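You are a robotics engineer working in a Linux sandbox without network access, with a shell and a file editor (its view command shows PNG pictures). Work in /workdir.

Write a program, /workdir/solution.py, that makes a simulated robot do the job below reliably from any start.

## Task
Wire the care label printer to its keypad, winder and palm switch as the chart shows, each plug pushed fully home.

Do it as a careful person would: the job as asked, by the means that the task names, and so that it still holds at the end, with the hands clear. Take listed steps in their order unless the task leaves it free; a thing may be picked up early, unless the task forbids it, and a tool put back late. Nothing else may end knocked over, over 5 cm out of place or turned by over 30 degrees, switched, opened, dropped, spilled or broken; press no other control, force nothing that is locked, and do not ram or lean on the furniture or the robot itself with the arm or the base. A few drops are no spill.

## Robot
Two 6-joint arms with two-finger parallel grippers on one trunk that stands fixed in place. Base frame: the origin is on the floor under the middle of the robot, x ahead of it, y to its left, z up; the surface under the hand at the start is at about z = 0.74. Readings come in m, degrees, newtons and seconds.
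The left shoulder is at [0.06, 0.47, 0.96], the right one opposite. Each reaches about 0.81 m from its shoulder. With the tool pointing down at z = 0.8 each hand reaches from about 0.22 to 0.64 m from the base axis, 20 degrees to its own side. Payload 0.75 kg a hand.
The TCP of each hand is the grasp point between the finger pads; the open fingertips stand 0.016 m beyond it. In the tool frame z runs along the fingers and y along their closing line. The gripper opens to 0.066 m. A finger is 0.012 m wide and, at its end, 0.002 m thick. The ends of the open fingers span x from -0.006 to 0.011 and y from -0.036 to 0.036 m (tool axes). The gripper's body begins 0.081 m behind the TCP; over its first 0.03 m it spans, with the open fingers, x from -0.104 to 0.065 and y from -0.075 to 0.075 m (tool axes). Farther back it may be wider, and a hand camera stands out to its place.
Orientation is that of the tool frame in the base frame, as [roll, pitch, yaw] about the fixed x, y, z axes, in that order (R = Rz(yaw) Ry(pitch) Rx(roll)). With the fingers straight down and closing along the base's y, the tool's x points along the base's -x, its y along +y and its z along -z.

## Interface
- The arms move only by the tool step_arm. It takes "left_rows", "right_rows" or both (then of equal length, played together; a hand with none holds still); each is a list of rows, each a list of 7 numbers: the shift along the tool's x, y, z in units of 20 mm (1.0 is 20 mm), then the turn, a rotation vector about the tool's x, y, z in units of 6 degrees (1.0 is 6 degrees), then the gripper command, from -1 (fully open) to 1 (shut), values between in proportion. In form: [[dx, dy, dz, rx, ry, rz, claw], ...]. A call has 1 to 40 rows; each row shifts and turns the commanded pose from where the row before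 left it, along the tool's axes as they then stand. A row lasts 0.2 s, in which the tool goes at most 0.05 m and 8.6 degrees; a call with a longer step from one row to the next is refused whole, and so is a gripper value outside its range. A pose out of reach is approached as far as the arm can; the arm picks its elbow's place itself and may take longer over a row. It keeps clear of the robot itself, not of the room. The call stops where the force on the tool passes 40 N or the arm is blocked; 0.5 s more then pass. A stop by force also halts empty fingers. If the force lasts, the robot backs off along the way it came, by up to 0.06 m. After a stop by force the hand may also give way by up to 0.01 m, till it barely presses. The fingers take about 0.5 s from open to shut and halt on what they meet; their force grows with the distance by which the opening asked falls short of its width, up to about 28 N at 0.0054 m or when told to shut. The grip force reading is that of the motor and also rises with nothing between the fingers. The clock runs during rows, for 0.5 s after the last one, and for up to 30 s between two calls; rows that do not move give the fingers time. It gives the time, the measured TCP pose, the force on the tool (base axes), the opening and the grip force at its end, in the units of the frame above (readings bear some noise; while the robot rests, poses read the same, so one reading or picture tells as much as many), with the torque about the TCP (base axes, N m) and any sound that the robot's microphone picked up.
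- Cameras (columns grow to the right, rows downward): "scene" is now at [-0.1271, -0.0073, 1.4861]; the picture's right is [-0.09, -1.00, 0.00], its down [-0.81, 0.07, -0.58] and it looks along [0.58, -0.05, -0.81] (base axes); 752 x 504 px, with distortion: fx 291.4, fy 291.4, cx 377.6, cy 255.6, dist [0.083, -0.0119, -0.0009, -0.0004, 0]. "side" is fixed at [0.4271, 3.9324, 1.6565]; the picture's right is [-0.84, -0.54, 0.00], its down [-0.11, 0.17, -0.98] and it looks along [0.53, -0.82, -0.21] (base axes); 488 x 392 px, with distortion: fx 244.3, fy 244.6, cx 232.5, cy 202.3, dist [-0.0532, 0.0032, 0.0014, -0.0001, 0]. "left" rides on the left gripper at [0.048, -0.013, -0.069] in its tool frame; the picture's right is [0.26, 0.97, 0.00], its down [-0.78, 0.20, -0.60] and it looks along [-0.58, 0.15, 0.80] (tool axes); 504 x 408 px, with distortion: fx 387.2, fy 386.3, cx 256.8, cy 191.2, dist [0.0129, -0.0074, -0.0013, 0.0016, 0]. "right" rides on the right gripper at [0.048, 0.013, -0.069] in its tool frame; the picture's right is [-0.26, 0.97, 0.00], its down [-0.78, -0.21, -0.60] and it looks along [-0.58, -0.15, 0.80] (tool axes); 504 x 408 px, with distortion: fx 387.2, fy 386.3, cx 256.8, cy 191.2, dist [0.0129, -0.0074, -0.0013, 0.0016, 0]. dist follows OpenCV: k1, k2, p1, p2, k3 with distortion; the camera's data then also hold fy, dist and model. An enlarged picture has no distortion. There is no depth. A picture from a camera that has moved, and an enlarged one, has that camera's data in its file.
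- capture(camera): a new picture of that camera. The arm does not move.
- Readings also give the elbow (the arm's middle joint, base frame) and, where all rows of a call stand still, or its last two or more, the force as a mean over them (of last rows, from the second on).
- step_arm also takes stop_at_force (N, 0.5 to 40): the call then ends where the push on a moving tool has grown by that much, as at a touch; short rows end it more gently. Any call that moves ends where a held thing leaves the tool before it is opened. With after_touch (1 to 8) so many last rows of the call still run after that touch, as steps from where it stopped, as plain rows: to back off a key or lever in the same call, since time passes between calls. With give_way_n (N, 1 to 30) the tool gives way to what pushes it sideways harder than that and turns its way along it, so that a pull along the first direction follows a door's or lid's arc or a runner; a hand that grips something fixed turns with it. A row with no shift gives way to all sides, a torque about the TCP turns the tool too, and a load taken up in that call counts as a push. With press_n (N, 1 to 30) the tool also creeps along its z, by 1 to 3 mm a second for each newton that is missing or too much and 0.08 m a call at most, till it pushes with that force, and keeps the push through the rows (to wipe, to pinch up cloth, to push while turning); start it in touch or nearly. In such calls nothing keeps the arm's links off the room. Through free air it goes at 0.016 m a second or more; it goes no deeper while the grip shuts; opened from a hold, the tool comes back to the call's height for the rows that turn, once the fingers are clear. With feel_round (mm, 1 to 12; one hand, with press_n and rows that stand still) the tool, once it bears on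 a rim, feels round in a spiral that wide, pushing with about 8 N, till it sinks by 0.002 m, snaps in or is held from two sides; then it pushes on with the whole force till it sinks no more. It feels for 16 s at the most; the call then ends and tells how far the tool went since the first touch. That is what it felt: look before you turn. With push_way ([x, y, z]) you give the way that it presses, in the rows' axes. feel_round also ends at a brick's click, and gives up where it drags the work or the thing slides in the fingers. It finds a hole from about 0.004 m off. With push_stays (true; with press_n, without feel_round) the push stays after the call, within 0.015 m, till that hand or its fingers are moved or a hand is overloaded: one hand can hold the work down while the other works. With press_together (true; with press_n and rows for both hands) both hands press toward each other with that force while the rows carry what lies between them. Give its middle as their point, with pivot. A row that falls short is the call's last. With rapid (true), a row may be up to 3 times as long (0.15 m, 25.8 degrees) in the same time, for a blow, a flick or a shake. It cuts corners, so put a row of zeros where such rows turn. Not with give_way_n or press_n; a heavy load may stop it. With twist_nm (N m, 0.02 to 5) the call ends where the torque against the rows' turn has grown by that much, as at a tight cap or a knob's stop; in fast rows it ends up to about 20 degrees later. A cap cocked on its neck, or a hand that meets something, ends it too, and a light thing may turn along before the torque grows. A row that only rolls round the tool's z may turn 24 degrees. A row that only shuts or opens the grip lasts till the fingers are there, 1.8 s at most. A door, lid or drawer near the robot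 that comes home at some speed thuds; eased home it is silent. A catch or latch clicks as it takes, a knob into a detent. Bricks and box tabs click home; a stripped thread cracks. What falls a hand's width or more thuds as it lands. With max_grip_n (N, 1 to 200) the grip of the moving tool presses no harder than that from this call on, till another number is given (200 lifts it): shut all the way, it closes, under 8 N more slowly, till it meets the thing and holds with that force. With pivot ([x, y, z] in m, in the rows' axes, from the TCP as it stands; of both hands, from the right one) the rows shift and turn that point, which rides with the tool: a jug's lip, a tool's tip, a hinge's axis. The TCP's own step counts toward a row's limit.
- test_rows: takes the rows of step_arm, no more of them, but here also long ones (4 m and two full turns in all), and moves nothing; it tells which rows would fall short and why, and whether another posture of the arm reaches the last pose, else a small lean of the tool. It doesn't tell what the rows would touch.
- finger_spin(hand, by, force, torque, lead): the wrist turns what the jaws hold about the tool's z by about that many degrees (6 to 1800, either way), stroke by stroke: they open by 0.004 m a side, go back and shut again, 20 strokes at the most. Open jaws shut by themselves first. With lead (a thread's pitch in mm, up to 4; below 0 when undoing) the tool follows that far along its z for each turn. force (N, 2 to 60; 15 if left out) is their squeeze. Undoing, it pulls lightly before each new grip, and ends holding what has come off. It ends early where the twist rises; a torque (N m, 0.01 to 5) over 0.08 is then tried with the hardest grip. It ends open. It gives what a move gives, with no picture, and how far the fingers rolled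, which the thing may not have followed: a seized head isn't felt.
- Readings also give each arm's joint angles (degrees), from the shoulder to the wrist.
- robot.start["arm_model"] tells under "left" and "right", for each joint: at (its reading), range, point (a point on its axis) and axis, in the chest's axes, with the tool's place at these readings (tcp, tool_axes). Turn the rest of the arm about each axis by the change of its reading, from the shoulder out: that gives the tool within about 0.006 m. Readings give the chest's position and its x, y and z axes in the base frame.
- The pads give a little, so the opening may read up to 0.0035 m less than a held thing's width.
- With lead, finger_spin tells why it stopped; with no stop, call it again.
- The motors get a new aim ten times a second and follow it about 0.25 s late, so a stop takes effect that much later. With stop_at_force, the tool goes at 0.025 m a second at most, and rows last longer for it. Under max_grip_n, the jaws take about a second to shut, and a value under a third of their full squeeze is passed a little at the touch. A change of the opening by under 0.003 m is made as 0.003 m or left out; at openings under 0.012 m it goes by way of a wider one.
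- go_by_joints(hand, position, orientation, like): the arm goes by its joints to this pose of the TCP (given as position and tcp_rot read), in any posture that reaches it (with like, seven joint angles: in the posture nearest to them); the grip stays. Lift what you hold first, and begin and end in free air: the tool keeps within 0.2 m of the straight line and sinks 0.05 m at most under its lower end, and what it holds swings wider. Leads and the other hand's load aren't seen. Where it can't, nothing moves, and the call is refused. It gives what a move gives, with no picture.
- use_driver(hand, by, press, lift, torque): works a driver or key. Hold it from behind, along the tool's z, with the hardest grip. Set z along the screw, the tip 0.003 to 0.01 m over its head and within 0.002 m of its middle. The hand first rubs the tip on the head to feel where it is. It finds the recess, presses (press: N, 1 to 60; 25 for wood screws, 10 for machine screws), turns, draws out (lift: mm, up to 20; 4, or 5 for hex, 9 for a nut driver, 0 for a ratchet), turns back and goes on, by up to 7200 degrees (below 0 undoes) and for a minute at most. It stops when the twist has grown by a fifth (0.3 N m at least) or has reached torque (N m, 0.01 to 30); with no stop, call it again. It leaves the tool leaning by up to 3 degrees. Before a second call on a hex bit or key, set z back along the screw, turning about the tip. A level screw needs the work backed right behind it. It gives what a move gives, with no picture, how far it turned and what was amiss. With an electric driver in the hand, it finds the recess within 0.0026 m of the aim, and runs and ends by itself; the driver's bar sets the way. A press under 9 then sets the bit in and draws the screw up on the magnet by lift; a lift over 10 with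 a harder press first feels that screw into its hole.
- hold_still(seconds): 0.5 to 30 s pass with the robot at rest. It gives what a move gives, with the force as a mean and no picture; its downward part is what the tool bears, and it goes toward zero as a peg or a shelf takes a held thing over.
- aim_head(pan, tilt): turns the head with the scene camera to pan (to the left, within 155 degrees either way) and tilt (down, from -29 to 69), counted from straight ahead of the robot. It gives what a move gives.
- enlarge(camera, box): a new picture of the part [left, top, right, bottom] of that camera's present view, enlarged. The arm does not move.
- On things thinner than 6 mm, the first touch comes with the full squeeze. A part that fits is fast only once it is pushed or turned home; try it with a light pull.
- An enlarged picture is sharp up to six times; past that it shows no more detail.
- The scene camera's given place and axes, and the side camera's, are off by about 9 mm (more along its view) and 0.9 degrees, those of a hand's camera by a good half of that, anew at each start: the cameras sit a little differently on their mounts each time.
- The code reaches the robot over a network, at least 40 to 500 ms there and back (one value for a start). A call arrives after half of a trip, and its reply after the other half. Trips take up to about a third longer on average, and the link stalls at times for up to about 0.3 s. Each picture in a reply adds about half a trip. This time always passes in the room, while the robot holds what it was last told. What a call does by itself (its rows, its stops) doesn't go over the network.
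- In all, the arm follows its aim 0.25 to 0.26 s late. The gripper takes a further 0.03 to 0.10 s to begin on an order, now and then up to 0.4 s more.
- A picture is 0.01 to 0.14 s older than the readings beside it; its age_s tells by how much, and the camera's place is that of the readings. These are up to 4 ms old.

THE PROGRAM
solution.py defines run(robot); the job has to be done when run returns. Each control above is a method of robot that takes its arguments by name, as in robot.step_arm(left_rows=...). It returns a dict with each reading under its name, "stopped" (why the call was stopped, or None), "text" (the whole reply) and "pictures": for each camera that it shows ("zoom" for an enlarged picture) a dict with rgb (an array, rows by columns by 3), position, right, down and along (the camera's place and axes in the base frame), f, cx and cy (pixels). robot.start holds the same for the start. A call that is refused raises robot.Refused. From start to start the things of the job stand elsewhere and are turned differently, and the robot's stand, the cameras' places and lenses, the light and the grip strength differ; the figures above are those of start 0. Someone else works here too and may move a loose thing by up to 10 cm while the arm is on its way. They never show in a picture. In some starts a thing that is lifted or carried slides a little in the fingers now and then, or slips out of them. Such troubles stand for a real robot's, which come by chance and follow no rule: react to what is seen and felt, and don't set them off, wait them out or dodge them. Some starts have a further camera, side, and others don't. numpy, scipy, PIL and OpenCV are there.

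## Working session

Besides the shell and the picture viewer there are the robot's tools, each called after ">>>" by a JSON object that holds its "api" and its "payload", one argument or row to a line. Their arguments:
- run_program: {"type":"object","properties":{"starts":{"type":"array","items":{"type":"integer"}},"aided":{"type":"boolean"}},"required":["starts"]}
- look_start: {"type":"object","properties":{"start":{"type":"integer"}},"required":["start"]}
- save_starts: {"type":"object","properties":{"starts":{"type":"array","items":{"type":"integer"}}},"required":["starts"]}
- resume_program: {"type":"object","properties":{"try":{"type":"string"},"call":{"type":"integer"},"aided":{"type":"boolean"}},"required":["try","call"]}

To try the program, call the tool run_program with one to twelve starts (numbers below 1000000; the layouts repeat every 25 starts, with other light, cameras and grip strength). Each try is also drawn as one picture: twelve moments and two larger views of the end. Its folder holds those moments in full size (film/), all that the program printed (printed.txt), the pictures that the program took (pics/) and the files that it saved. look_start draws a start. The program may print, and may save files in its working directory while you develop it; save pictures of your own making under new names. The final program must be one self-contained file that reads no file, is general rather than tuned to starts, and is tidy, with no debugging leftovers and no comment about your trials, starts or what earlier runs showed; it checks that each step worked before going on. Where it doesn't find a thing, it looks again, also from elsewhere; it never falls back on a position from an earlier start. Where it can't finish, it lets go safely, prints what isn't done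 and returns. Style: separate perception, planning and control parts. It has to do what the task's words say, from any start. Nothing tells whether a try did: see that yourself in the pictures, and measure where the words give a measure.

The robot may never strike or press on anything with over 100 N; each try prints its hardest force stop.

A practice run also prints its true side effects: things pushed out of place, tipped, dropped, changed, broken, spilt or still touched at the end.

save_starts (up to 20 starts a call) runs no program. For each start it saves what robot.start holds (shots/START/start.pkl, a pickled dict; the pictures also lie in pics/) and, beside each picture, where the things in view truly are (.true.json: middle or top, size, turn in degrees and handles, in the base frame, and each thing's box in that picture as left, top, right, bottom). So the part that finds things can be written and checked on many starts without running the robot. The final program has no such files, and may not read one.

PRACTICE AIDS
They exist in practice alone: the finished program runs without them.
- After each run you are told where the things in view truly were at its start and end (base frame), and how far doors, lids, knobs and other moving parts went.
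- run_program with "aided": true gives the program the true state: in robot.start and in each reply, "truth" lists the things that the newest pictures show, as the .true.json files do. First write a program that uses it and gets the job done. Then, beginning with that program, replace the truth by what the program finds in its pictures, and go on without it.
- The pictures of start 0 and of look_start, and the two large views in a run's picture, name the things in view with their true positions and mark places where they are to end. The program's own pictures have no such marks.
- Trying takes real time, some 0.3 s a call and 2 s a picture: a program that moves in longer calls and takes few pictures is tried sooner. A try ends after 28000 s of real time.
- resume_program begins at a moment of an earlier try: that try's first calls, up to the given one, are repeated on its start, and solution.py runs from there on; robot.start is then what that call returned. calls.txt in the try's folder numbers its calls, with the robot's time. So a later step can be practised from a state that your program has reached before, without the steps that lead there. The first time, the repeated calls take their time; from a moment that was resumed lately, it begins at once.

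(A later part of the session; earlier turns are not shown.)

```bash
cd /workdir; cat src/30_faces.py src/40_plugs.py
```

```text
# ======================================================================================
# Perception: the devices' front faces
# ======================================================================================

class Picture:
    """An undistorted picture. Poses handed to perception are in its camera's frame."""

    def __init__(self, data):
        self.rgb = np.asarray(data["rgb"]).astype(np.float32)
        self.f = data["f"]
        self.lens = np.array([[self.f, 0, data["cx"]], [0, self.f, data["cy"]], [0, 0, 1]])
        self.size = np.array(self.rgb.shape[1::-1])
        self.hidden = []    # convex polygons that the fingers cover

    def project(self, points):
        seen = np.asarray(points) @ self.lens.T
        return seen[..., :2] / seen[..., 2:]

    def rays(self, pixels):
        return np.c_[pixels, np.ones(len(pixels))] @ inv(self.lens).T

    def holds(self, pixels, margin=0):
        return np.all((pixels >= margin) & (pixels <= self.size - 1 - margin), axis=-1)

    def shows(self, pixels, margin):
        """Which pixels lie inside the picture and off the fingers, both by a margin."""
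        return np.all([self.holds(pixels, margin)]
                      + [depth_inside(shape, pixels) < -margin for shape in self.hidden], axis=0)

    def open_view(self, margin):
        """An image that is 1 where the picture shows the room by a margin, and else 0."""
        image = np.ones(self.size[::-1], np.float32)
        for shape in self.hidden:
            cv2.fillConvexPoly(image, np.int32(shape.round()), 0)
        return cv2.erode(image, np.ones((2 * margin + 1,) * 2), borderValue=0)


class Sheet:
    """A pixel grid on the plane x = 0 of a face frame; y and z in mm."""

    def __init__(self, half_width, half_height, scale):
        self.scale = scale
        self.corner = np.array([half_width, half_height], float)
        self.size = (int(2 * half_width * scale), int(2 * half_height * scale))

    def pixels(self, yz):
        return (self.corner - yz) * self.scale

    def places(self, pixels):
        return self.corner - np.asarray(pixels) / self.scale

    def rectify(self, picture, image, face):
        to_plane = np.array([[-MM / self.scale, 0, self.corner[0] * MM],
                             [0, -MM / self.scale, self.corner[1] * MM], [0, 0, 1]])
        warp = picture.lens @ face[:3, 1:] @ to_plane
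        return cv2.warpPerspective(image, warp, self.size,
                                   flags=cv2.INTER_LINEAR | cv2.WARP_INVERSE_MAP)


def rounded_box(half_y, half_z, radius):
    angles = np.radians([a + 90 * q for q in range(4) for a in range(0, 91, 10)])
    signs = np.repeat([(1, 1), (-1, 1), (-1, -1), (1, -1)], 10, axis=0)
    return signs * (half_y - radius, half_z - radius) + radius * np.c_[np.cos(angles),
                                                                       np.sin(angles)]


def ink_of(image, scale):
    """Small dark marks, whatever the brightness of their ground."""
    side = int(9 * scale) | 1
    ground = cv2.morphologyEx(image, cv2.MORPH_CLOSE, np.ones((side, side), np.uint8))
    return cv2.GaussianBlur((ground - image) / (ground + 25), (0, 0), 1.3 * scale)


def correlate(image, shown, patch):
    """For each place of a patch in an image, over the pixels that are shown: how alike the two
    are, and the image's contrast as a share of the patch's."""
    def total(a, b):
        return np.float64(cv2.matchTemplate(a, b, cv2.TM_CCORR))

    image, patch, ones = image / 255, patch / 255, np.ones_like(patch)
    count = np.maximum(total(shown, ones), 1)
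    means = total(image * shown, ones) / count, total(shown, patch) / count
    squares = total(image ** 2 * shown, ones) / count, total(shown, patch ** 2) / count
    spreads = [np.sqrt(np.maximum(s - m ** 2, 1e-6)) for s, m in zip(squares, means)]
    common = total(image * shown, patch) / count - means[0] * means[1]
    alike = np.where(count > 0.4 * patch.size, common / (spreads[0] * spreads[1]), 0)
    return alike, spreads[0] * means[1] / np.maximum(spreads[1] * means[0], 1e-9)


def peak_offset(scores, at):
    """Sub-pixel place of the peak at an index of a row of scores; None at the row's ends."""
    if len(scores) == 1:
        return 0.0
    if not 0 < at < len(scores) - 1:
        return None
    a, b, c = scores[at - 1:at + 2]
    return at - len(scores) // 2 + (a - c) / min(2 * (a - 2 * b + c), -1e-9)


class FaceFinder:
    """Finds one device's face in a picture by its print, sockets and panel."""

    FINE = 5.0
    COARSE = 0.7

    def __init__(self, device):
        self.device = device
        self.sheet = Sheet(device.width / 2 + 14, 54, self.FINE)
        self.patches = []   # lowest y and z, highest y and z, which of the two it measures
        self.template = self._draw()

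    def _draw(self):
        device, fine = self.device, 4
        canvas = np.full(np.array(self.sheet.size[::-1]) * fine, 200 * device.case_shade, np.uint8)

        def fill(outlines, shade):
            points = [(self.sheet.pixels(o) * fine + (fine - 1) / 2) * 16 for o in outlines]
            cv2.fillPoly(canvas, [np.int32(p.round()) for p in points], shade, shift=4)

        def mark(outlines, margin):
            fill(outlines, 35)
            self.patches.append((outlines[0].min(0) - margin, outlines[0].max(0) + margin, (1, 1)))

        half, (low, high) = device.width / 2 * PANEL_SHARE, PANEL_Z
        fill([rounded_box(half, (high - low) / 2, 2.0) + (0, (high + low) / 2)], 200)
        for text, z, height, ys in device.words:
            for letter, y in zip(text, ys):
                outlines = [np.array([p.split(",") for p in part.split()], float)
                            for part in GLYPHS[letter].split(";")]
                mark([o * (-height / 100, height / 100) + (y, z) for o in outlines], 1.0)
        for _, kind, y in device.sockets:
            hole = rounded_box(6.7, 2.85, 0.1) if kind == "flat" else rounded_box(3.75, 3.75, 3.75)
            mark([hole + (y, 0)], 2.0)
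        for y, z in itertools.product(np.linspace(10 - half, half - 10, int(half / 8)), PANEL_Z):
            self.patches.append((np.array([y - 5, z - 2]), np.array([y + 5, z + 2]), (0, 1)))
        for y, z in itertools.product((-half, half), (-10, 6, 22)):
            self.patches.append((np.array([y - 2, z - 5]), np.array([y + 2, z + 5]), (1, 0)))
        return cv2.resize(canvas, self.sheet.size, interpolation=cv2.INTER_AREA).astype(np.float32)

    def search(self, picture, camera, around, depths, yaws):
        """Likely poses of the face, best first: the picture is laid on upright planes through
        `around`, moved by each depth and turned by each yaw, and matched with the print."""
        small = cv2.resize(self.template, None, fx=self.COARSE / self.FINE,
                           fy=self.COARSE / self.FINE, interpolation=cv2.INTER_AREA)
        rim = int(12 * self.COARSE)
        wanted = ink_of(small, self.COARSE)[rim:-rim, rim:-rim]
        wanted = (wanted - wanted.mean()) / norm(wanted - wanted.mean())
        ones = np.ones_like(wanted)
        strip = Sheet(self.device.width / 2 + 150, 85, self.COARSE)
        blur = 0.4 * picture.f * MM / norm(around - camera[:3, 3]) / self.COARSE
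        image = cv2.GaussianBlur(picture.rgb[..., self.device.channel], (0, 0), blur)
        found = []
        for depth, yaw in itertools.product(depths, yaws):
            plane = inv(camera) @ level(around + (depth, 0, 0), yaw)
            ink = ink_of(strip.rectify(picture, image, plane), self.COARSE)
            total, squares = (cv2.matchTemplate(a, ones, cv2.TM_CCORR) for a in (ink, ink * ink))
            energy = np.sqrt(squares - total ** 2 / ones.size + 0.05 ** 2 * ones.size)
            _, score, _, at = cv2.minMaxLoc(cv2.matchTemplate(ink, wanted, cv2.TM_CCORR) / energy)
            middle = np.array(at) - rim + self.sheet.corner * self.COARSE
            found.append((score, plane @ shift(0, *strip.places(middle) * MM)))
        return [face for score, face in sorted(found, key=lambda f: -f[0]) if score > 0.25]

    def _match(self, picture, face, reach, least):
        """Each patch that is seen within `reach` mm of where it should be: its place on the
        face, the camera ray it is seen on, and the directions it measures."""
        sheet = self.sheet
        seen = sheet.rectify(picture, picture.rgb[..., self.device.channel], face)
        shown = np.float32(sheet.rectify(picture, picture.open_view(2), face) > 0.99)
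        steps = picture.project(apply(face, [(0, 0, 0), (0, MM, 0), (0, 0, MM)]))
        blur = np.hypot(0.9 * self.FINE / norm(steps[1:] - steps[0], axis=1), 0.4 * reach)
        template = cv2.GaussianBlur(self.template, (0, 0), sigmaX=blur[0], sigmaY=blur[1])
        seen, weight = (cv2.GaussianBlur(a, (0, 0), 0.4 * reach) for a in (seen * shown, shown))
        seen = seen / np.maximum(weight, 1e-3)
        matches = []
        for low, high, measures in self.patches:
            (u0, v0), (u1, v1) = sheet.pixels(high).astype(int), sheet.pixels(low).astype(int)
            if shown[v0:v1, u0:u1].mean() < 0.5:
                continue
            du, dv = int(reach * self.FINE) * np.array(measures)
            window = np.s_[v0 - dv:v1 + dv, u0 - du:u1 + du]
            scores, contrast = correlate(seen[window], shown[window], template[v0:v1, u0:u1])
            _, score, _, (u, v) = cv2.minMaxLoc(scores)
            offset = peak_offset(scores[v], u), peak_offset(scores[:, u], v)
            if score < least or None in offset or not 0.35 < contrast[v, u] < 1.9:
                continue
            place = (low + high) / 2
            ray = apply(face, np.r_[0, place - np.array(offset) / self.FINE] * MM)
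            matches.append((place, ray, measures))
        return [np.array(column) for column in zip(*matches)]

    def fit(self, picture, guess, doubt, reaches):
        """Refines a guess that is good to `doubt` (a twist's spread). Gives the pose, its
        information matrix and the places (y, z) of the marks that agree, or None."""
        face, twist = guess, np.zeros(6)
        for reach in reaches:
            matches = self._match(picture, face, reach, 0.7 if reach > 2 else 0.86)
            if not matches or matches[2].all(axis=1).sum() < 2:
                return None
            places, rays, measures = matches
            slack = max(0.08, 0.06 * reach)

            def misfit(twist):
                back = inv(guess @ from_twist(twist))
                eye, along = back[:3, 3], rays @ back[:3, :3].T
                hits = eye[1:] - along[:, 1:] * eye[0] / along[:, :1]
                off = (hits / MM - places) * measures / slack
                return np.r_[(off / (1 + off ** 2 / 4) ** 0.35).ravel(), twist / doubt]

            solved = least_squares(misfit, twist, x_scale=doubt, max_nfev=25)
            twist, face = solved.x, guess @ from_twist(solved.x)
        agree = np.abs(solved.fun[:-6]).reshape(-1, 2).max(axis=1) < 2.2
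        return face, solved.jac.T @ solved.jac, places[agree & measures.all(axis=1)]


# ======================================================================================
# Perception: fingers and plugs, by their outlines
# ======================================================================================

def sample(image, pixels):
    where = [pixels[..., 1], pixels[..., 0]]
    if image.ndim == 2:
        return map_coordinates(image, where, order=1, mode="nearest")
    return np.stack([sample(image[..., c], pixels) for c in range(image.shape[2])], axis=-1)


def colour_map(picture, colour):
    """High where the picture has the colour; a step of about 1 at a plug's outline."""
    red, green, blue = np.moveaxis(np.log(cv2.GaussianBlur(picture.rgb, (0, 0), 0.8) + 12), -1, 0)
    if colour == "red":
        return red - np.maximum(green, blue)
    if colour == "blue":
        return blue - (red + green) / 2
    return -np.maximum.reduce([red, green, blue])


def finger_shapes(picture, tool, gap):
    """The two fingers as polygons in the picture, the one that the camera sits behind first."""
    near = np.sign(inv(tool)[1, 3])
    shapes = []
    for side in (near, -near):
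        points = (np.vstack([FINGER_OUTLINE, FINGER_ROOT]) + (0, gap / 2, 0)) * (1, side, 1)
        pixels = picture.project(apply(tool, points))
        shapes.append(pixels[hull_of(pixels)])
    return shapes


def outline(picture, plug, pose, with_pin=False, step=MM):
    """Points of the plug on its visible outline, their outward normals in the picture and
    whether each belongs to the pin."""
    seen = {name: picture.project(apply(pose, cloud)) for name, cloud in plug.parts.items()}
    hulls = {name: hull_of(pixels) for name, pixels in seen.items()}
    scale = picture.f * MM / pose[2, 3]
    found = []
    for name in ("body", "boot", "pin") if with_pin and "pin" in seen else ("body", "boot"):
        loop = np.r_[hulls[name], hulls[name][0]]
        cloud, pixels = plug.parts[name][loop], seen[name][loop]
        run = np.r_[0, np.cumsum(norm(np.diff(pixels, axis=0), axis=1))]
        at = np.arange(0, run[-1], scale * step / MM * (0.5 if name == "pin" else 1))
        points = np.stack([np.interp(at, run, cloud[:, k]) for k in range(3)], axis=1)
        along = np.diff(pixels, axis=0)[np.searchsorted(run, at, side="right") - 1]
        normals = np.c_[along[:, 1], -along[:, 0]] / norm(along, axis=1)[:, None]
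        there = picture.project(apply(pose, points))
        keep = picture.shows(there, 0.6 * scale)
        for other in seen:
            if other != name and (name, other) != ("body", "pin"):
                keep &= depth_inside(seen[other][hulls[other]], there) < -0.6 * scale
        found.append((points[keep], normals[keep], np.full(keep.sum(), name == "pin")))
    return [np.concatenate(column) for column in zip(*found)]


def find_edges(picture, colours, pixels, normals, reach, any_colour=False):
    """Looks along each normal for the place where the colour ends (where `any_colour` is set,
    for any edge). Gives those pixels and whether each is a clear edge."""
    steps = np.arange(-reach - 2, reach + 2.01, 0.5)
    lines = pixels[:, None] + normals[:, None] * steps[:, None]
    smooth = cv2.GaussianBlur(picture.rgb, (0, 0), 0.8)
    change = norm(np.gradient(sample(smooth, lines), 0.5, axis=1), axis=2)
    fall = -np.gradient(sample(colours, lines), 0.5, axis=1)
    strength = np.where(np.reshape(any_colour, (-1, 1)), change / 120, fall)
    rows = np.arange(len(pixels))
    best = (strength * np.exp(-0.4 * (steps / reach) ** 2))[:, 4:-4].argmax(axis=1) + 4
    clear = strength[rows, best] > 0.035
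    near = best[:, None] + np.arange(-3, 4)
    best = near[rows, change[rows[:, None], near].argmax(axis=1)]
    a, b, c = (change[rows, best + k] for k in (-1, 0, 1))
    offset = steps[best] + 0.5 * np.clip((a - c) / np.minimum(2 * (a - 2 * b + c), -1e-6), -1, 1)
    return pixels + normals * offset[:, None], clear


def step_score(picture, colours, pixels, normals, width):
    """How well outlines (the last two axes of `pixels`) lie on the edge of a colour."""
    step = sample(colours, pixels - normals * width) - sample(colours, pixels + normals * width)
    return (np.clip(step / 0.45, -1, 1) * picture.holds(pixels)).mean(axis=-1)


def soften(misfit):
    return misfit / (1 + misfit ** 2 / 4) ** 0.35


def fit_fingers(views, tool):
    """Corrects the tool's pose in the hand camera's frame by the fingers' outlines in some
    (picture, gap) views. Gives the pose and the share of the outline that agrees."""
    shares = np.concatenate([k + (np.arange(n) + 0.5) / n for k, n in enumerate((14, 5, 14))])
    line = np.stack([np.interp(shares, range(4), FINGER_OUTLINE[:, k]) for k in range(3)], axis=1)
    along = np.diff(FINGER_OUTLINE, axis=0)[shares.astype(int)]
    along = np.vstack([along, along * (-1, 1, -1)])
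    lines = [np.vstack([(line + (0, gap / 2, 0)) * (1, s, 1) for s in (1, -1)]) for _, gap in views]
    maps = [colour_map(picture, "black") for picture, _ in views]

    def seen(picture, points, pose):
        pixels = picture.project(apply(pose, points))
        way = picture.project(apply(pose, points + along * 1e-3)) - pixels
        return pixels, np.c_[way[:, 1], -way[:, 0]] / norm(way, axis=1)[:, None]

    grid = np.array(list(itertools.product(np.arange(-18, 18.1, 1.5) * MM, repeat=3)))
    scores = sum(step_score(picture, colours, picture.project(apply(tool, points + grid[:, None])),
                            seen(picture, points, tool)[1], 5)
                 for (picture, _), colours, points in zip(views, maps, lines))
    twist, doubt = np.r_[grid[scores.argmax()], 0, 0, 0], spread(6 * MM, 0.4 * DEG)
    for reach in (8, 5, 3):
        edges = []
        for (picture, _), colours, points in zip(views, maps, lines):
            pixels, normals = seen(picture, points, tool @ from_twist(twist))
            found, clear = find_edges(picture, colours, pixels, normals, reach)
            keep = clear & picture.holds(pixels, reach + 3)
            edges.append((picture, points[keep], found[keep], normals[keep]))

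        def misfit(twist):
            pose = tool @ from_twist(twist)
            off = [((picture.project(apply(pose, points)) - found) * normals).sum(axis=1)
                   for picture, points, found, normals in edges]
            return np.r_[soften(np.concatenate(off) / (reach / 6)), twist / doubt]

        solved = least_squares(misfit, twist, x_scale=doubt, max_nfev=20)
        twist = solved.x
    return tool @ from_twist(twist), (np.abs(solved.fun[:-6]) < 2).sum() / sum(map(len, lines))
```

```bash
cd /workdir; cat src/45_plugfit.py src/50_calibration.py
```

```text
class PlugFinder:
    """Fits one kind of plug to a picture."""

    def __init__(self, picture, plug):
        self.picture, self.plug = picture, plug
        self.colours = colour_map(picture, plug.colour)

    def _slide(self, guess, shifts):
        """The three best of some shifts of a guess, well apart and each with its score: the
        edge of a shadow may score higher than that of the plug."""
        picture = self.picture
        points, normals, _ = outline(picture, self.plug, guess, step=1.5 * MM)
        if len(points) < 20:
            return []
        pixels = picture.project(apply(guess, points + shifts[:, None]))
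        width = 1.0 + picture.f * MM / guess[2, 3]
        scores = step_score(picture, self.colours, pixels, normals, width) - norm(shifts, axis=1)
        best = []
        for _ in range(3):
            at = shifts[scores.argmax()]
            best.append((scores.max(), guess @ shift(*at)))
            scores[norm((shifts - at) * (0.5, 1, 1), axis=1) < 1.9 * MM] = 0
        return best

    def _refine(self, guess, doubt, with_pin):
        picture, twist = self.picture, np.zeros(6)
        scale = picture.f * MM / guess[2, 3]

        def posed(twist):
            return guess @ PLUG_MIDDLE @ from_twist(twist) @ inv(PLUG_MIDDLE)

        for reach in (2.5, 1.5, 1.0, 0.7):
            points, normals, pin = outline(picture, self.plug, posed(twist),
                                           with_pin and reach < 1.5)
            if len(points) < 25:
                return posed(twist), 0.0
            pixels = picture.project(apply(posed(twist), points))
            found, clear = find_edges(picture, self.colours, pixels, normals,
                                      max(2.0, reach * scale), pin)
            slack = max(0.5, 0.25 * reach * scale)

            def misfit(twist):
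                off = ((picture.project(apply(posed(twist), points)) - found) * normals).sum(axis=1)
                return np.r_[soften(off * clear / slack) / 2, twist / doubt]

            solved = least_squares(misfit, twist, x_scale=doubt, max_nfev=15)
            twist = solved.x
        return posed(twist), (clear & (np.abs(solved.fun[:-6]) < 0.9))[~pin].mean()

    def fit(self, guesses, search, doubt, with_pin=True):
        """The plug's pose and the share of its visible outline that agrees with it. One of the
        guesses is right to within `search` (mm along its axes) and a twist's spread `doubt`."""
        shifts = np.array(list(itertools.product(*(range(-s, s + 1) for s in search)))) * MM
        slid = sorted((one for guess in guesses for one in self._slide(guess, shifts)),
                      key=lambda one: -one[0])
        best = guesses[0], 0.0
        for score, pose in slid[:9]:
            if score > 0.25 and best[1] < 0.95:
                best = max(best, self._refine(pose, doubt, with_pin), key=lambda fit: fit[1])
        return best

    def in_full_view(self, pose):
        cloud = np.vstack([self.plug.parts["body"], self.plug.parts["boot"]])
        return self.picture.shows(self.picture.project(apply(pose, cloud)), 2).all()

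    def right_way_round(self, pose):
        """The pose or its reverse: the plug's colour goes on in the boot, but not in the pin."""
        axis = np.outer(np.arange(-50, -38) * MM, (1, 0, 0))
        return max(pose, turned(pose, z=np.pi),
                   key=lambda way: sample(self.colours, self.picture.project(apply(way, axis))).mean())

    def on_bench(self, camera):
        """The plugs that lie on the bench, as poses in the base frame: patches of the plug's
        colour and size are tried in all directions."""
        bench = float(np.median(self.colours))
        masked = self.colours.copy()
        for polygon in self.picture.hidden:
            cv2.fillConvexPoly(masked, np.int32(polygon), bench)
        top_view = np.array([[MM, 0, 0.1], [0, MM, -0.7], [0, 0, BENCH_Z + 0.01], [0, 0, 1]])
        above = cv2.warpPerspective(masked, self.picture.lens @ inv(camera)[:3] @ top_view,
                                    (600, 1200), borderValue=bench,
                                    flags=cv2.INTER_LINEAR | cv2.WARP_INVERSE_MAP)
        thick = cv2.morphologyEx(above, cv2.MORPH_OPEN, disc(11))
        alone = thick - cv2.morphologyEx(thick, cv2.MORPH_OPEN, disc(35))
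        _, _, stats, middles = cv2.connectedComponentsWithStats(np.uint8(alone > 0.35))
        found = []
        for area, middle in zip(stats[1:, cv2.CC_STAT_AREA], middles[1:]):
            if 250 < area < 2200:
                x, y = (top_view @ np.r_[middle, 1])[:2]
                guesses = [inv(camera) @ lying_at(x, y, yaw) for yaw in np.arange(0, 360, 12) * DEG]
                pose, _ = self.fit(guesses, (6, 3, 0), ON_BENCH)
                pose, share = self.fit([self.right_way_round(pose)], (3, 1, 0), ON_BENCH)
                if share > 0.72 and self.in_full_view(pose):
                    found.append(camera @ pose)
        return found


def disc(size):
    return cv2.getStructuringElement(cv2.MORPH_ELLIPSE, (size, size))


def lying_at(x, y, yaw):
    """The pose of a plug that lies flat on the bench with its middle at x, y."""
    return level((x, y, BENCH_Z + PLUG_THICKNESS / 2), yaw) @ inv(PLUG_MIDDLE)


def laid_flat(pose):
    """A loose plug's pose made level, and put on the bench unless a cord under it lifts it."""
    x, y, z = (pose @ PLUG_MIDDLE)[:3, 3]
    lift = max(z - BENCH_Z - PLUG_THICKNESS / 2 - MM, 0)
    return shift(z=lift) @ lying_at(x, y, heading(pose))


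def turned(pose, x=0.0, y=0.0, z=0.0):
    """A plug's pose, turned about its middle."""
    return pose @ PLUG_MIDDLE @ turn(x, y, z) @ inv(PLUG_MIDDLE)


ON_BENCH = np.array([5 * MM, 5 * MM, 2 * MM, 2 * DEG, 2 * DEG, 10 * DEG])
IN_HAND = np.array([2 * MM, 0.7 * MM, 2 * MM, 2 * DEG, 4 * DEG, 2 * DEG])
IN_SOCKET = np.array([5 * MM, 0.6 * MM, 0.4 * MM, 2 * DEG, 1 * DEG, 1.5 * DEG])


# ======================================================================================
# Estimation: where the hand and the devices truly are
# ======================================================================================

class Kinematics:
    """One arm as its motors read it."""

    USED = [0, 1, 3, 4, 5, 6]

    def __init__(self, model, chest):
        self.home = np.radians(model["at"])[self.USED]
        self.limits = np.radians(model["range"])[self.USED]
        axes = np.array(model["axis"])[self.USED] @ chest[:3, :3].T
        self.axes = axes / norm(axes, axis=1, keepdims=True)
        self.points = apply(chest, np.array(model["point"])[self.USED])
        tool_axes = Rotation.from_matrix(np.transpose(model["tool_axes"])).as_matrix()
        self.tool = chest @ pose_of(tool_axes, model["tcp"])

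    def chain(self, joints):
        """The tool's pose, and each joint's axis and a point on it."""
        pose, axes, points = np.eye(4), [], []
        for axis, point, angle in zip(self.axes, self.points, joints - self.home):
            axes.append(pose[:3, :3] @ axis)
            points.append(apply(pose, point))
            rotation = cv2.Rodrigues(axis * angle)[0]
            pose = pose @ pose_of(rotation, point - rotation @ point)
        return pose @ self.tool, np.array(axes), np.array(points)

    def forward(self, joints):
        return self.chain(joints)[0]

    def jacobian(self, joints, point):
        _, axes, points = self.chain(joints)
        return np.vstack([np.cross(axes, point - points).T, axes.T])

    def inverse(self, goal, joints):
        """The joints nearest to the given ones that reach a pose, or None."""
        for _ in range(40):
            pose = self.forward(joints)
            error = np.r_[goal[:3, 3] - pose[:3, 3], to_twist(goal @ inv(pose))[3:]]
            if np.abs(error).max() < 1e-6:
                inside = (self.limits[:, 0] < joints) & (joints < self.limits[:, 1])
                return joints if inside.all() else None
            slope = self.jacobian(joints, pose[:3, 3])
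            step = np.linalg.solve(slope.T @ slope + 1e-6 * np.eye(6), slope.T @ error)
            joints = joints + step / max(1, np.abs(step).max() / 0.3)
        return None


class Calibration:
    """A Kalman filter over one arm's joint offsets and sag, its camera's mount, the bench's
    height and the devices' places. Each sight of a device's face refines them all."""

    OFFSETS, SAG, MOUNT, BENCH = slice(0, 6), slice(6, 9), slice(9, 15), 15

    def __init__(self, kinematics, fingers):
        self.kinematics = kinematics
        self.fingers = fingers      # the tool's pose in the camera's frame
        doubt = np.r_[[1.5 * DEG] * 6, [4 * DEG] * 3, spread(MM, 0.4 * DEG), MM]
        self.state, self.covariance = np.zeros(len(doubt)), np.diag(doubt ** 2)
        self.slots = {}
        self.last_joints = None

    def _bend(self, joints, state):
        pose, axes, points = self.kinematics.chain(joints)
        levers = np.cross(axes, points[4] - points)[:, 2]
        levers[4] = np.cross(axes[4], pose[:3, 3] - points[4])[2]
        bend = state[self.OFFSETS].copy()
        bend[[1, 2, 4]] += levers[[1, 2, 4]] * state[self.SAG]
        return bend

    def _camera(self, joints, state):
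        tool = self.kinematics.forward(joints + self._bend(joints, state))
        return shift(z=state[self.BENCH]) @ tool @ inv(self.fingers) @ from_twist(state[self.MOUNT])

    def _face(self, device, state):
        x, y, yaw = state[self.slots[device]]
        return level((x, y, BENCH_Z + SOCKET_HEIGHT), yaw)

    def camera(self, joints):
        return self._camera(joints, self.state)

    def face(self, device):
        return self._face(device, self.state)

    def joints_for(self, tool, near):
        """The joint readings at which the tool truly has a pose, or None."""
        mount = inv(self.fingers) @ from_twist(self.state[self.MOUNT])
        bent = self.kinematics.inverse(
            shift(z=-self.state[self.BENCH]) @ tool @ inv(self.fingers) @ inv(mount), near)
        return None if bent is None else bent - self._bend(bent - self._bend(bent, self.state),
                                                           self.state)

    def _place(self, device, face):
        """Takes a device to stand at about this pose, wherever it stood before."""
        if device not in self.slots:
            self.slots[device] = slice(len(self.state), len(self.state) + 3)
            self.state = np.r_[self.state, 0, 0, 0]
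            self.covariance = np.pad(self.covariance, (0, 3))
        slot = self.slots[device]
        self.state[slot] = face[0, 3], face[1, 3], heading(face)
        self.covariance[slot, :] = self.covariance[:, slot] = 0
        self.covariance[slot, slot] = np.diag([0.03, 0.03, 10 * DEG]) ** 2

    def loosen(self, device):
        """Allows for a device to have slid a little."""
        slot = self.slots[device]
        self.covariance[slot, slot] += np.diag([4 * MM, 4 * MM, 3 * DEG]) ** 2

    def observe(self, joints, device, seen, information):
        """Takes in a face's pose in the camera's frame. If that is far from what was expected,
        the device has moved."""
        if device not in self.slots or not self._update(joints, device, seen, information, 6):
            self._place(device, self.camera(joints) @ seen)
            self._update(joints, device, seen, information, 12)

    def _update(self, joints, device, seen, information, limit):
        if self.last_joints is not None:
            drift = (0.12 * DEG) ** 2 * (0.02 + norm(joints - self.last_joints))
            self.covariance[self.OFFSETS, self.OFFSETS] += drift * np.eye(6)
        self.last_joints = joints
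        noise = inv(information) + np.diag(spread(0.15 * MM, 0.15 * DEG) ** 2)

        def misfit(state):
            return to_twist(inv(seen) @ inv(self._camera(joints, state)) @ self._face(device, state))

        state = self.state
        for _ in range(3):
            error = misfit(state)
            slope = np.array([misfit(state + step) - error
                              for step in 1e-6 * np.eye(len(state))]).T / 1e-6
            error = error + slope @ (self.state - state)
            weight = inv(slope @ self.covariance @ slope.T + noise)
            gain = self.covariance @ slope.T @ weight
            state = self.state - gain @ error
        if error @ weight @ error > limit ** 2:
            return False
        self.state = state
        self.covariance = self.covariance - gain @ slope @ self.covariance
        self.covariance = (self.covariance + self.covariance.T) / 2
        return True
```

```bash
cd /workdir; cat src/60_arm.py src/65_eye.py src/70_planning.py
```

```text
# ======================================================================================
# Control: one arm with its gripper and camera
# ======================================================================================

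class Trouble(Exception):
    """A step did not work."""


STIFFNESS = np.array([55, 230, 260, 50, 130, 9])    # of the joints, in N m a radian


def friction(joints):
    """By how much each joint trails a slowly moving command."""
    shoulder = np.clip(0.48 + 0.0105 * joints[1] / DEG, 0.35, 1.1)
    return np.array([0.15, shoulder, 0.43, 0.18, 0.22, 0.18]) * DEG


def sag(joints):
    """By how much the arm's weight takes each joint past its command."""
    return np.array([0, friction(joints)[1] + 0.3 * DEG, 0.35 * DEG, 0, 0, 0])


class Arm:
    """Moves the tool to true poses. The joints trail their command by their friction, so the
    command is made to lead each joint in the direction that it has to go."""

    def __init__(self, robot, side):
        self.robot, self.side = robot, side
        start = robot.start
        chest = pose_of(np.eye(3), np.round(start["chest position"], 3))
        self.kinematics = Kinematics(start["arm_model"][side], chest)
        self._read(start)
        view = start["pictures"][side]
        axes = Rotation.from_matrix(np.transpose([view["right"], view["down"], view["along"]]))
        camera = pose_of(axes.as_matrix(), view["position"])
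        self.calibration = Calibration(self.kinematics,
                                       inv(camera) @ self.kinematics.forward(self.joints))
        self.view_size = np.array(np.shape(view["rgb"])[1::-1])
        self.view_lens = view["f"], np.array([view["cx"], view["cy"]])
        self.lead = np.zeros(6)     # by how much the command is ahead of the joints
        self.opening = FULL_GAP
        self.heard = set()          # the sounds so far; whoever waits for one takes it out first
        inward = -35 * OUTWARD[side]
        self.working_joints = np.radians([inward, 20, 100, 0, 45, inward])

    def _read(self, reply):
        side = self.side
        rotation = Rotation.from_euler("xyz", reply[side + "_tcp_rot"], degrees=True).as_matrix()
        rounded = np.radians(reply[side + "_joint angles"])[Kinematics.USED]
        exact = self.kinematics.inverse(pose_of(rotation, reply[side + "_position"]), rounded)
        self.joints = rounded if exact is None else exact
        self.gap = reply[side + "_finger_gap"]
        self.force = np.array(reply[side + "_ft_force"])

    @property
    def camera(self):
        return self.calibration.camera(self.joints)

    @property
    def tool(self):
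        return self.camera @ self.calibration.fingers

    def look(self, zoom=1.0, at=None):
        """A picture, enlarged round a point of the base frame."""
        middle = self.view_size / 2
        if at is not None:
            point = apply(inv(self.camera), at)
            middle = self.view_lens[0] * point[:2] / point[2] + self.view_lens[1]
        half = self.view_size / 2 / zoom
        middle = np.clip(middle, half, self.view_size - half)
        box = [int(round(edge)) for edge in np.r_[middle - half, middle + half]]
        return Picture(self.robot.enlarge(camera=self.side, box=box)["pictures"]["zoom"])

    def _step(self, steps):
        claw = 1 - 2 * self.opening / FULL_GAP
        rows = [[*map(float, step / spread(0.02, 6 * DEG)), claw] for step in steps]
        reply = self.robot.step_arm(**{self.side + "_rows": rows})
        self._read(reply)
        for line in reply["text"].splitlines():
            if line.startswith("heard"):
                self.heard.update(sound for sound in ("snap", "pop") if sound in line)
        return reply

    def play(self, commands):
        """Commands a series of joint angles, a row for each."""
        poses = [self.kinematics.forward(q - sag(q)) for q in [self.joints + self.lead, *commands]]
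        steps = []
        for before, pose in zip(poses, poses[1:]):
            way = to_twist(inv(before) @ pose)
            parts = 1 + int(max(norm(way[:3]) / 0.045, norm(way[3:]) / (8 * DEG)))
            steps += [way / parts] * parts
        for first in range(0, len(steps), 40):
            stopped = self._step(steps[first:first + 40])["stopped"]
            if stopped:
                self.lead = sag(self.joints)
                raise Trouble(f"the {self.side} arm {stopped}")
        self.lead = commands[-1] - self.joints

    def route(self, poses):
        """The joints for a series of poses."""
        route = [self.joints]
        for pose in poses:
            route.append(self.calibration.joints_for(pose, route[-1]))
            if route[-1] is None:
                raise Trouble(f"the {self.side} hand cannot reach a pose")
        return np.array(route[1:])

    def leads(self, route, lead):
        """For each step of a route, the lead that makes up for the joints' friction."""
        leads = [lead]
        for before, joints in zip(route, route[1:]):
            most = friction(joints)
            leads.append(np.clip(leads[-1] + 30 * (joints - before), -most, most))
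        return np.array(leads[1:])

    def move(self, goal, step=0.03):
        """Goes straight to a pose, slowing toward the ends of the way."""
        start = self.tool
        way = to_twist(inv(start) @ goal)
        count = np.clip(np.ceil(1.5 * max(norm(way[:3]) / step, norm(way[3:]) / (6 * DEG))), 2, 38)
        shares = np.linspace(0, 1, int(count) + 1)
        route = self.route([start @ from_twist(way * s * s * (3 - 2 * s)) for s in shares])
        leads = self.leads(route, self.lead)
        commands = list(route[1:] + leads)
        self.play(commands + commands[-1:])
        running = np.abs(route[-1] - route[len(route) // 2]) > 1.0 * DEG
        self.lead = self.lead + 0.35 * running * (leads[-1] - self.lead)
        self._bound_lead()

    def _bound_lead(self):
        """In free air no joint rests much farther from its command than its friction allows."""
        most = friction(self.joints) + 0.3 * DEG
        self.lead = np.clip(self.lead, -most, most)

    def nudge(self, step):
        """Turns the joints by small angles."""
        way = np.sign(step)
        lead = way * np.maximum(way * self.lead, 0.8 * friction(self.joints))
        command = self.joints + step + np.where(step == 0, self.lead, lead)
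        before = self.joints, self.lead
        self.play(np.linspace(self.joints + self.lead, command, 3)[1:])
        self._bound_lead()
        note("nudge", self.side, *before, step, command, self.joints)

    def nudge_point(self, point, target, least):
        """Takes a point of the tool toward a place near by, with the wrist at rest."""
        here = apply(self.tool, point)
        slope = self.kinematics.jacobian(self.joints, here)[:3, :3]
        step = np.linalg.solve(slope, target - here)
        step[np.abs(step) * norm(slope, axis=0) < least] = 0
        self.nudge(np.r_[step, 0, 0, 0])

    def settle(self, goal, point, within, tries=12):
        """Brings a point of the tool to `within` (along each of the base's axes) of where it
        is at the goal. The wrist, which moves by jerks, is used only for larger turns."""
        target = apply(goal, point)
        for count in range(tries):
            here = apply(self.tool, point)
            tilt = to_twist(goal @ inv(self.tool))[3:]
            if norm(tilt) > 1.2 * DEG:
                slope = self.kinematics.jacobian(self.joints, here)
                self.nudge(np.linalg.solve(slope.T @ slope + 1e-4 * np.eye(6),
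                                           slope.T @ np.r_[target - here, tilt]))
            elif np.all(np.abs(target - here) < within):
                return count
            else:
                self.nudge_point(point, target, 0.4 * np.min(within))
        return tries

    def push(self, poses, point, way, force):
        """Leads the tool through poses along `way` while one of its points pushes with a force:
        each joint's command is further ahead by what its share of that load bends it."""
        route = self.route(poses)
        slope = self.kinematics.jacobian(route[-1], apply(poses[-1], point))
        ahead = np.sign(np.linalg.solve(slope, np.r_[way, 0, 0, 0])) * friction(route[0])
        self.play(route[1:] + self.leads(route, ahead) + slope[:3].T @ force / STIFFNESS)

    def relax(self):
        """Takes the command back to the joints, so that the tool pushes no more."""
        self.play(np.linspace(self.joints + self.lead, self.joints, 4)[1:])

    def set_gap(self, opening):
        self.opening = opening
        self.play([self.joints + self.lead] * 4)


# ======================================================================================
# Perception through one hand's camera
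# ======================================================================================

class Eye:
    """What an arm's camera makes out from where it is. Poses are in the base frame."""

    FINDERS = {device: FaceFinder(device) for device in (PRINTER, WINDER, KEYPAD)}

    def __init__(self, arm, faces):
        self.arm, self.calibration = arm, arm.calibration
        self.faces = faces      # where either camera saw each device last

    def _look(self, zoom=1.0, at=None):
        picture = self.arm.look(zoom, at)
        gap = self.arm.gap + (MM if self.arm.opening == 0 else 0)   # the pads give a little
        picture.hidden = finger_shapes(picture, self.calibration.fingers, gap)
        return picture

    def _take_in(self, device, guess, picture, doubt, reaches, least):
        """Fits a face and learns from it. Gives the marks seen, or None if they are too few."""
        fit = self.FINDERS[device].fit(picture, inv(self.arm.camera) @ guess, doubt, reaches)
        note("face", device.name, least, fit and len(fit[2]), fit and inv(guess) @ self.arm.camera @ fit[0])
        if not fit or len(fit[2]) < least:
            return None
        self.calibration.observe(self.arm.joints, device, *fit[:2])
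        self.faces[device] = self.calibration.face(device)
        return fit[2]

    def sight(self, device):
        """Looks for a device's face where it was last seen, and then all over the picture.
        Gives the marks seen on it, or None."""
        picture, camera = self._look(), self.arm.camera

        def guesses():
            if device in self.calibration.slots:
                yield self.calibration.face(device), 3
            ahead = camera[:3, 3] + camera[:3, 2] * (DEVICE_ROW_X - camera[0, 3]) / camera[0, 2]
            around = np.array([*ahead[:2], BENCH_Z + SOCKET_HEIGHT])
            depths, yaws = np.arange(-0.14, 0.141, 0.02), np.arange(-45, 46, 9) * DEG
            for face in self.FINDERS[device].search(picture, camera, around, depths, yaws)[:4]:
                yield camera @ face, 5

        for guess, least in guesses():
            marks = self._take_in(device, guess, picture, spread(0.01, 5 * DEG), (6, 3, 1.2, 0.8),
                                  least)
            if marks is not None:
                return marks
        note("no sight", device.name)
        return None

    def glimpse(self, device):
        """Takes in the little of a face that shows round a held plug, if it is there."""
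        return self._take_in(device, self.calibration.face(device), self._look(),
                             spread(4 * MM, 0.7 * DEG), (3, 1.2, 0.8), 2) is not None

    def _close_up(self, plug, pose):
        return PlugFinder(self._look(1.4, apply(pose, (-0.012, 0, 0))), plug)

    def _fit(self, finder, guesses, search, doubt, least, with_pin=True):
        """The best fit, or None if less than the share `least` of its outline agrees."""
        camera = self.arm.camera
        guesses = [inv(camera) @ guess for guess in guesses]
        pose, share = finder.fit(guesses, search, doubt, with_pin)
        note("plug", share, inv(guesses[0]) @ pose, finder, pose, self)
        return camera @ pose if share > least else None

    def plugs_on_bench(self, plug):
        finder = PlugFinder(self._look(), plug)
        found = finder.on_bench(self.arm.camera)
        for pose in found: note("found", 1.0, pose, finder, inv(self.arm.camera) @ pose, self)
        return found

    def plug_near(self, plug, pose):
        """A plug that should lie at about this pose, or None."""
        guesses = [turned(pose, z=yaw * DEG) for yaw in (0, -12, 12)]
        return self._fit(self._close_up(plug, pose), guesses, (10, 10, 0), ON_BENCH, 0.6)

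    def plug_in_hand(self, plug, pose):
        """A held plug that had this pose and may have slid or swung since, or None."""
        finder = self._close_up(plug, pose)
        seen = self._fit(finder, [pose], (3, 0, 3), IN_HAND, 0.8)
        if seen is None:
            guesses = [turned(pose, y=pitch * DEG) for pitch in sorted(range(-40, 41, 4), key=abs)]
            seen = self._fit(finder, guesses, (7, 0, 7), IN_HAND, 0.65)
        return seen

    def plug_in_socket(self, plug, socket):
        """A plug that is in a socket, straight or, if it is barely in, drooping; or None."""
        finder, pin = self._close_up(plug, socket @ shift(-plug.pin_length / 3)), plug.pin_length
        seen = self._fit(finder, [socket @ shift(-pin / 2)], (int(pin / 2 / MM) + 2, 1, 0),
                         IN_SOCKET, 0.6, with_pin=False)
        if seen is None:
            guesses = [socket @ turn(y=-droop * DEG, z=yaw * DEG) @ shift(4 * MM - pin)
                       for droop in (4, 8, 12, 16) for yaw in (0, -5, 5)]
            seen = self._fit(finder, guesses, (3, 1, 1), 2 * IN_SOCKET, 0.6, with_pin=False)
        return seen


# ======================================================================================
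# Planning: what goes where, and the hand's poses for it
# ======================================================================================

@dataclass(frozen=True, eq=False)
class Link:
    """One plug, the socket that the chart gives it and the hand on that side."""
    plug: Plug
    device: Device
    label: str
    side: str

    def socket(self, face):
        return face @ self.device.socket(self.label)

    def __str__(self):
        return f"{self.plug.colour} plug in {self.label} of the {self.device.name}"


# The chart, lead by lead; a lead's left socket comes first.
CHART = (
    (Link(BLACK, KEYPAD, "OUT", "left"), Link(BLACK, PRINTER, "DATA", "right")),
    (Link(BLUE, PRINTER, "WINDER", "right"), Link(BLUE, WINDER, "IN", "right")),
    (Link(RED, PRINTER, "SWITCH", "right"),),
)

# Where along the bench each device is looked for, in this order.
SEARCH_Y = {KEYPAD: (0.1, 0.22, 0.0), PRINTER: (-0.14, -0.02, -0.26), WINDER: (-0.37, -0.49, -0.25)}

OUTWARD = {"left": 1, "right": -1}
OTHER = {"left": "right", "right": "left"}
GRIP_POINT = np.array([2.3, 0, 12.3]) * MM   # between the pads, in the tool's frame
CARRY_Z = BENCH_Z + 0.075
TRAVEL_Z = BENCH_Z + 0.12
ROCKING_POINT = {"round": -17 * MM, "flat": 4 * MM}   # along the plug's x


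def upright(pitch):
    """The tool pointing down and, by `pitch` degrees, ahead."""
    return turn(y=np.pi - pitch * DEG)


def at_height(pose, z):
    return shift(z=z - pose[2, 3]) @ pose


def parking(side):
    return level((0.33, 0.36 * OUTWARD[side], BENCH_Z + 0.26), 0) @ upright(5)


def view_of(arm, target, yaw, pitch, distance):
    """The tool's pose from which its camera looks at a point."""
    camera = inv(arm.calibration.fingers)
    return level(target, yaw) @ upright(pitch) @ shift(*-camera[:3, 3] - distance * camera[:3, 2])


def survey_views(near):
    """The places (x, y) on the bench to look at, with the tool's pitch: row by row, and in
    each row from the y `near` outward."""
    rows = ((0.39, -10, (0.26, 0.12, -0.05, -0.2, -0.35)),
            (0.46, 5, (0.19, 0.05, -0.12, -0.27, -0.42)),
            (0.3, -18, (0.33, 0.19, 0.05, -0.12, -0.27, -0.42)))
    return [(x, y, pitch) for x, pitch, ys in rows for y in sorted(ys, key=lambda y: abs(y - near))]


def ease(arm, poses):
    """How far, in degrees, the arm stays from being stretched and its wrist from being
    straight at these poses of the tool and on the way to them; below 0 where it won't do."""
    worst = 25.0
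    for pose in poses + [at_height(pose, TRAVEL_Z) for pose in poses if pose[2, 3] < TRAVEL_Z]:
        joints = arm.calibration.joints_for(pose, arm.working_joints)
        if joints is None:
            return -np.inf
        _, shoulder, elbow, _, wrist, _ = joints / DEG
        worst = min(worst, 2 * (68.5 - shoulder), elbow - 25, wrist + 7)
    return worst


def grip_at(pitch, along=0.0):
    """The tool's pose in a plug's frame, with the pads `along` ahead of the plug's middle."""
    return shift(along) @ PLUG_MIDDLE @ upright(pitch) @ shift(*-GRIP_POINT)


def usable_pitches(arm, plug_poses, along=0.0):
    """The pitches of grip with which an arm can hold a plug in all these poses, and how easily."""
    merits = {pitch: ease(arm, [pose @ grip_at(pitch, along) for pose in plug_poses])
              for pitch in range(16, 45, 2)}
    return {pitch: merit for pitch, merit in merits.items() if merit > 0}


def choose_grip(arm, plug_poses, liked=22, along=0.0):
    """The grip that suits the arm in all these poses of a plug, pitched near to `liked`."""
    merits = usable_pitches(arm, plug_poses, along)
    if not merits:
        raise Trouble(f"the plug is out of the {arm.side} hand's reach")
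    return grip_at(max(merits, key=lambda pitch: merits[pitch] - 0.5 * abs(pitch - liked)), along)


def passing_place(side, others):
    """A plug's pose on the bench that both hands reach, the one on this side with ease, and
    that is clear of some other plugs."""
    places = [lying_at(x, 0.02 * OUTWARD[side], 0) for x in (0.37, 0.42, 0.3)]
    return max(places, key=lambda place: min([0.06] + [norm((place - o)[:2, 3]) for o in others]))


def grip_is_sound(grip):
    """Whether the tool, at this pose in a plug's frame, has it well between the pads, with
    enough of it standing out for the fingers to stay off a device."""
    along, _, up = apply(inv(PLUG_MIDDLE) @ grip, GRIP_POINT)
    return (abs(along) < 11 * MM and abs(up) < 5 * MM
            and apply(grip, FINGER_OUTLINE)[:, 0].max() < -5 * MM)


def rocking_stroke(plug, depth, stride, rocking):
    """The poses, in its socket's frame, of a plug that goes on by a stride and is rocked up,
    down and sideways so that it does not bind."""
    pivot = shift(ROCKING_POINT[plug.kind])
    shares = np.linspace(0, 1, 9)
    return [shift(depth + stride * share) @ pivot
            @ turn(y=2 * rocking * np.sin(phase), z=rocking * np.sin(2 * phase)) @ inv(pivot)
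            for share, phase in zip(shares, 2 * np.pi * shares)]


def in_order(links, sockets, plugs):
    """A lead's two links, the one first that leaves the lead most slack to its other plug."""
    boots = [[apply(pose, (-0.046, 0, 0)) for pose in poses] for poses in (sockets, plugs)]
    spans = [norm(boots[0][k] - boots[1][1 - k]) for k in (0, 1)]
    return links if spans[0] <= spans[1] else links[::-1]


def clear_of(faces, pose, goal, reach):
    """The two poses drawn back so far that a tip `reach` ahead of them passes in front of
    the devices on the way from one to the other."""
    ends = np.array([apply(p, (reach, 0, 0)) for p in (pose, goal)])
    tips = np.linspace(*ends, 20)
    back = 0.0
    for device, face in faces.items():
        local = apply(inv(face), tips)
        before = np.abs(local[:, 1]) < device.width / 2 * MM + 0.025
        back = max(back, np.max(local[before, 0] + 0.012, initial=0))
    return shift(-back) @ pose, shift(-back) @ goal


def overhang(plug, pose, sockets):
    """How far a plug on the bench reaches in under the plugs in these sockets; 0 if it doesn't."""
    ends = [apply(inv(socket) @ pose, [(plug.pin_length, 0, 0), (0, 0, 0), (-0.034, 0, 0)])
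            for socket in sockets]
    return max([0.0] + [x + 0.052 for x, y, _ in itertools.chain(*ends) if abs(y) < 0.035])


def lies_loose(pose, camera, faces, sockets):
    """Whether what looks like a plug on the bench is neither a part of a device nor a plug in
    one of these sockets."""
    middle = (pose @ PLUG_MIDDLE)[:3, 3]
    ray = (middle - camera[:3, 3]) / norm(middle - camera[:3, 3])
    for device, face in faces.items():
        x, y, _ = apply(inv(face), middle)
        if x > -0.005 and abs(y) < device.width / 2 * MM + 0.03:
            return False
    return all(norm(np.cross((socket @ PLUG_MIDDLE)[:3, 3] - camera[:3, 3], ray)) > 0.014
               for socket in sockets)
```

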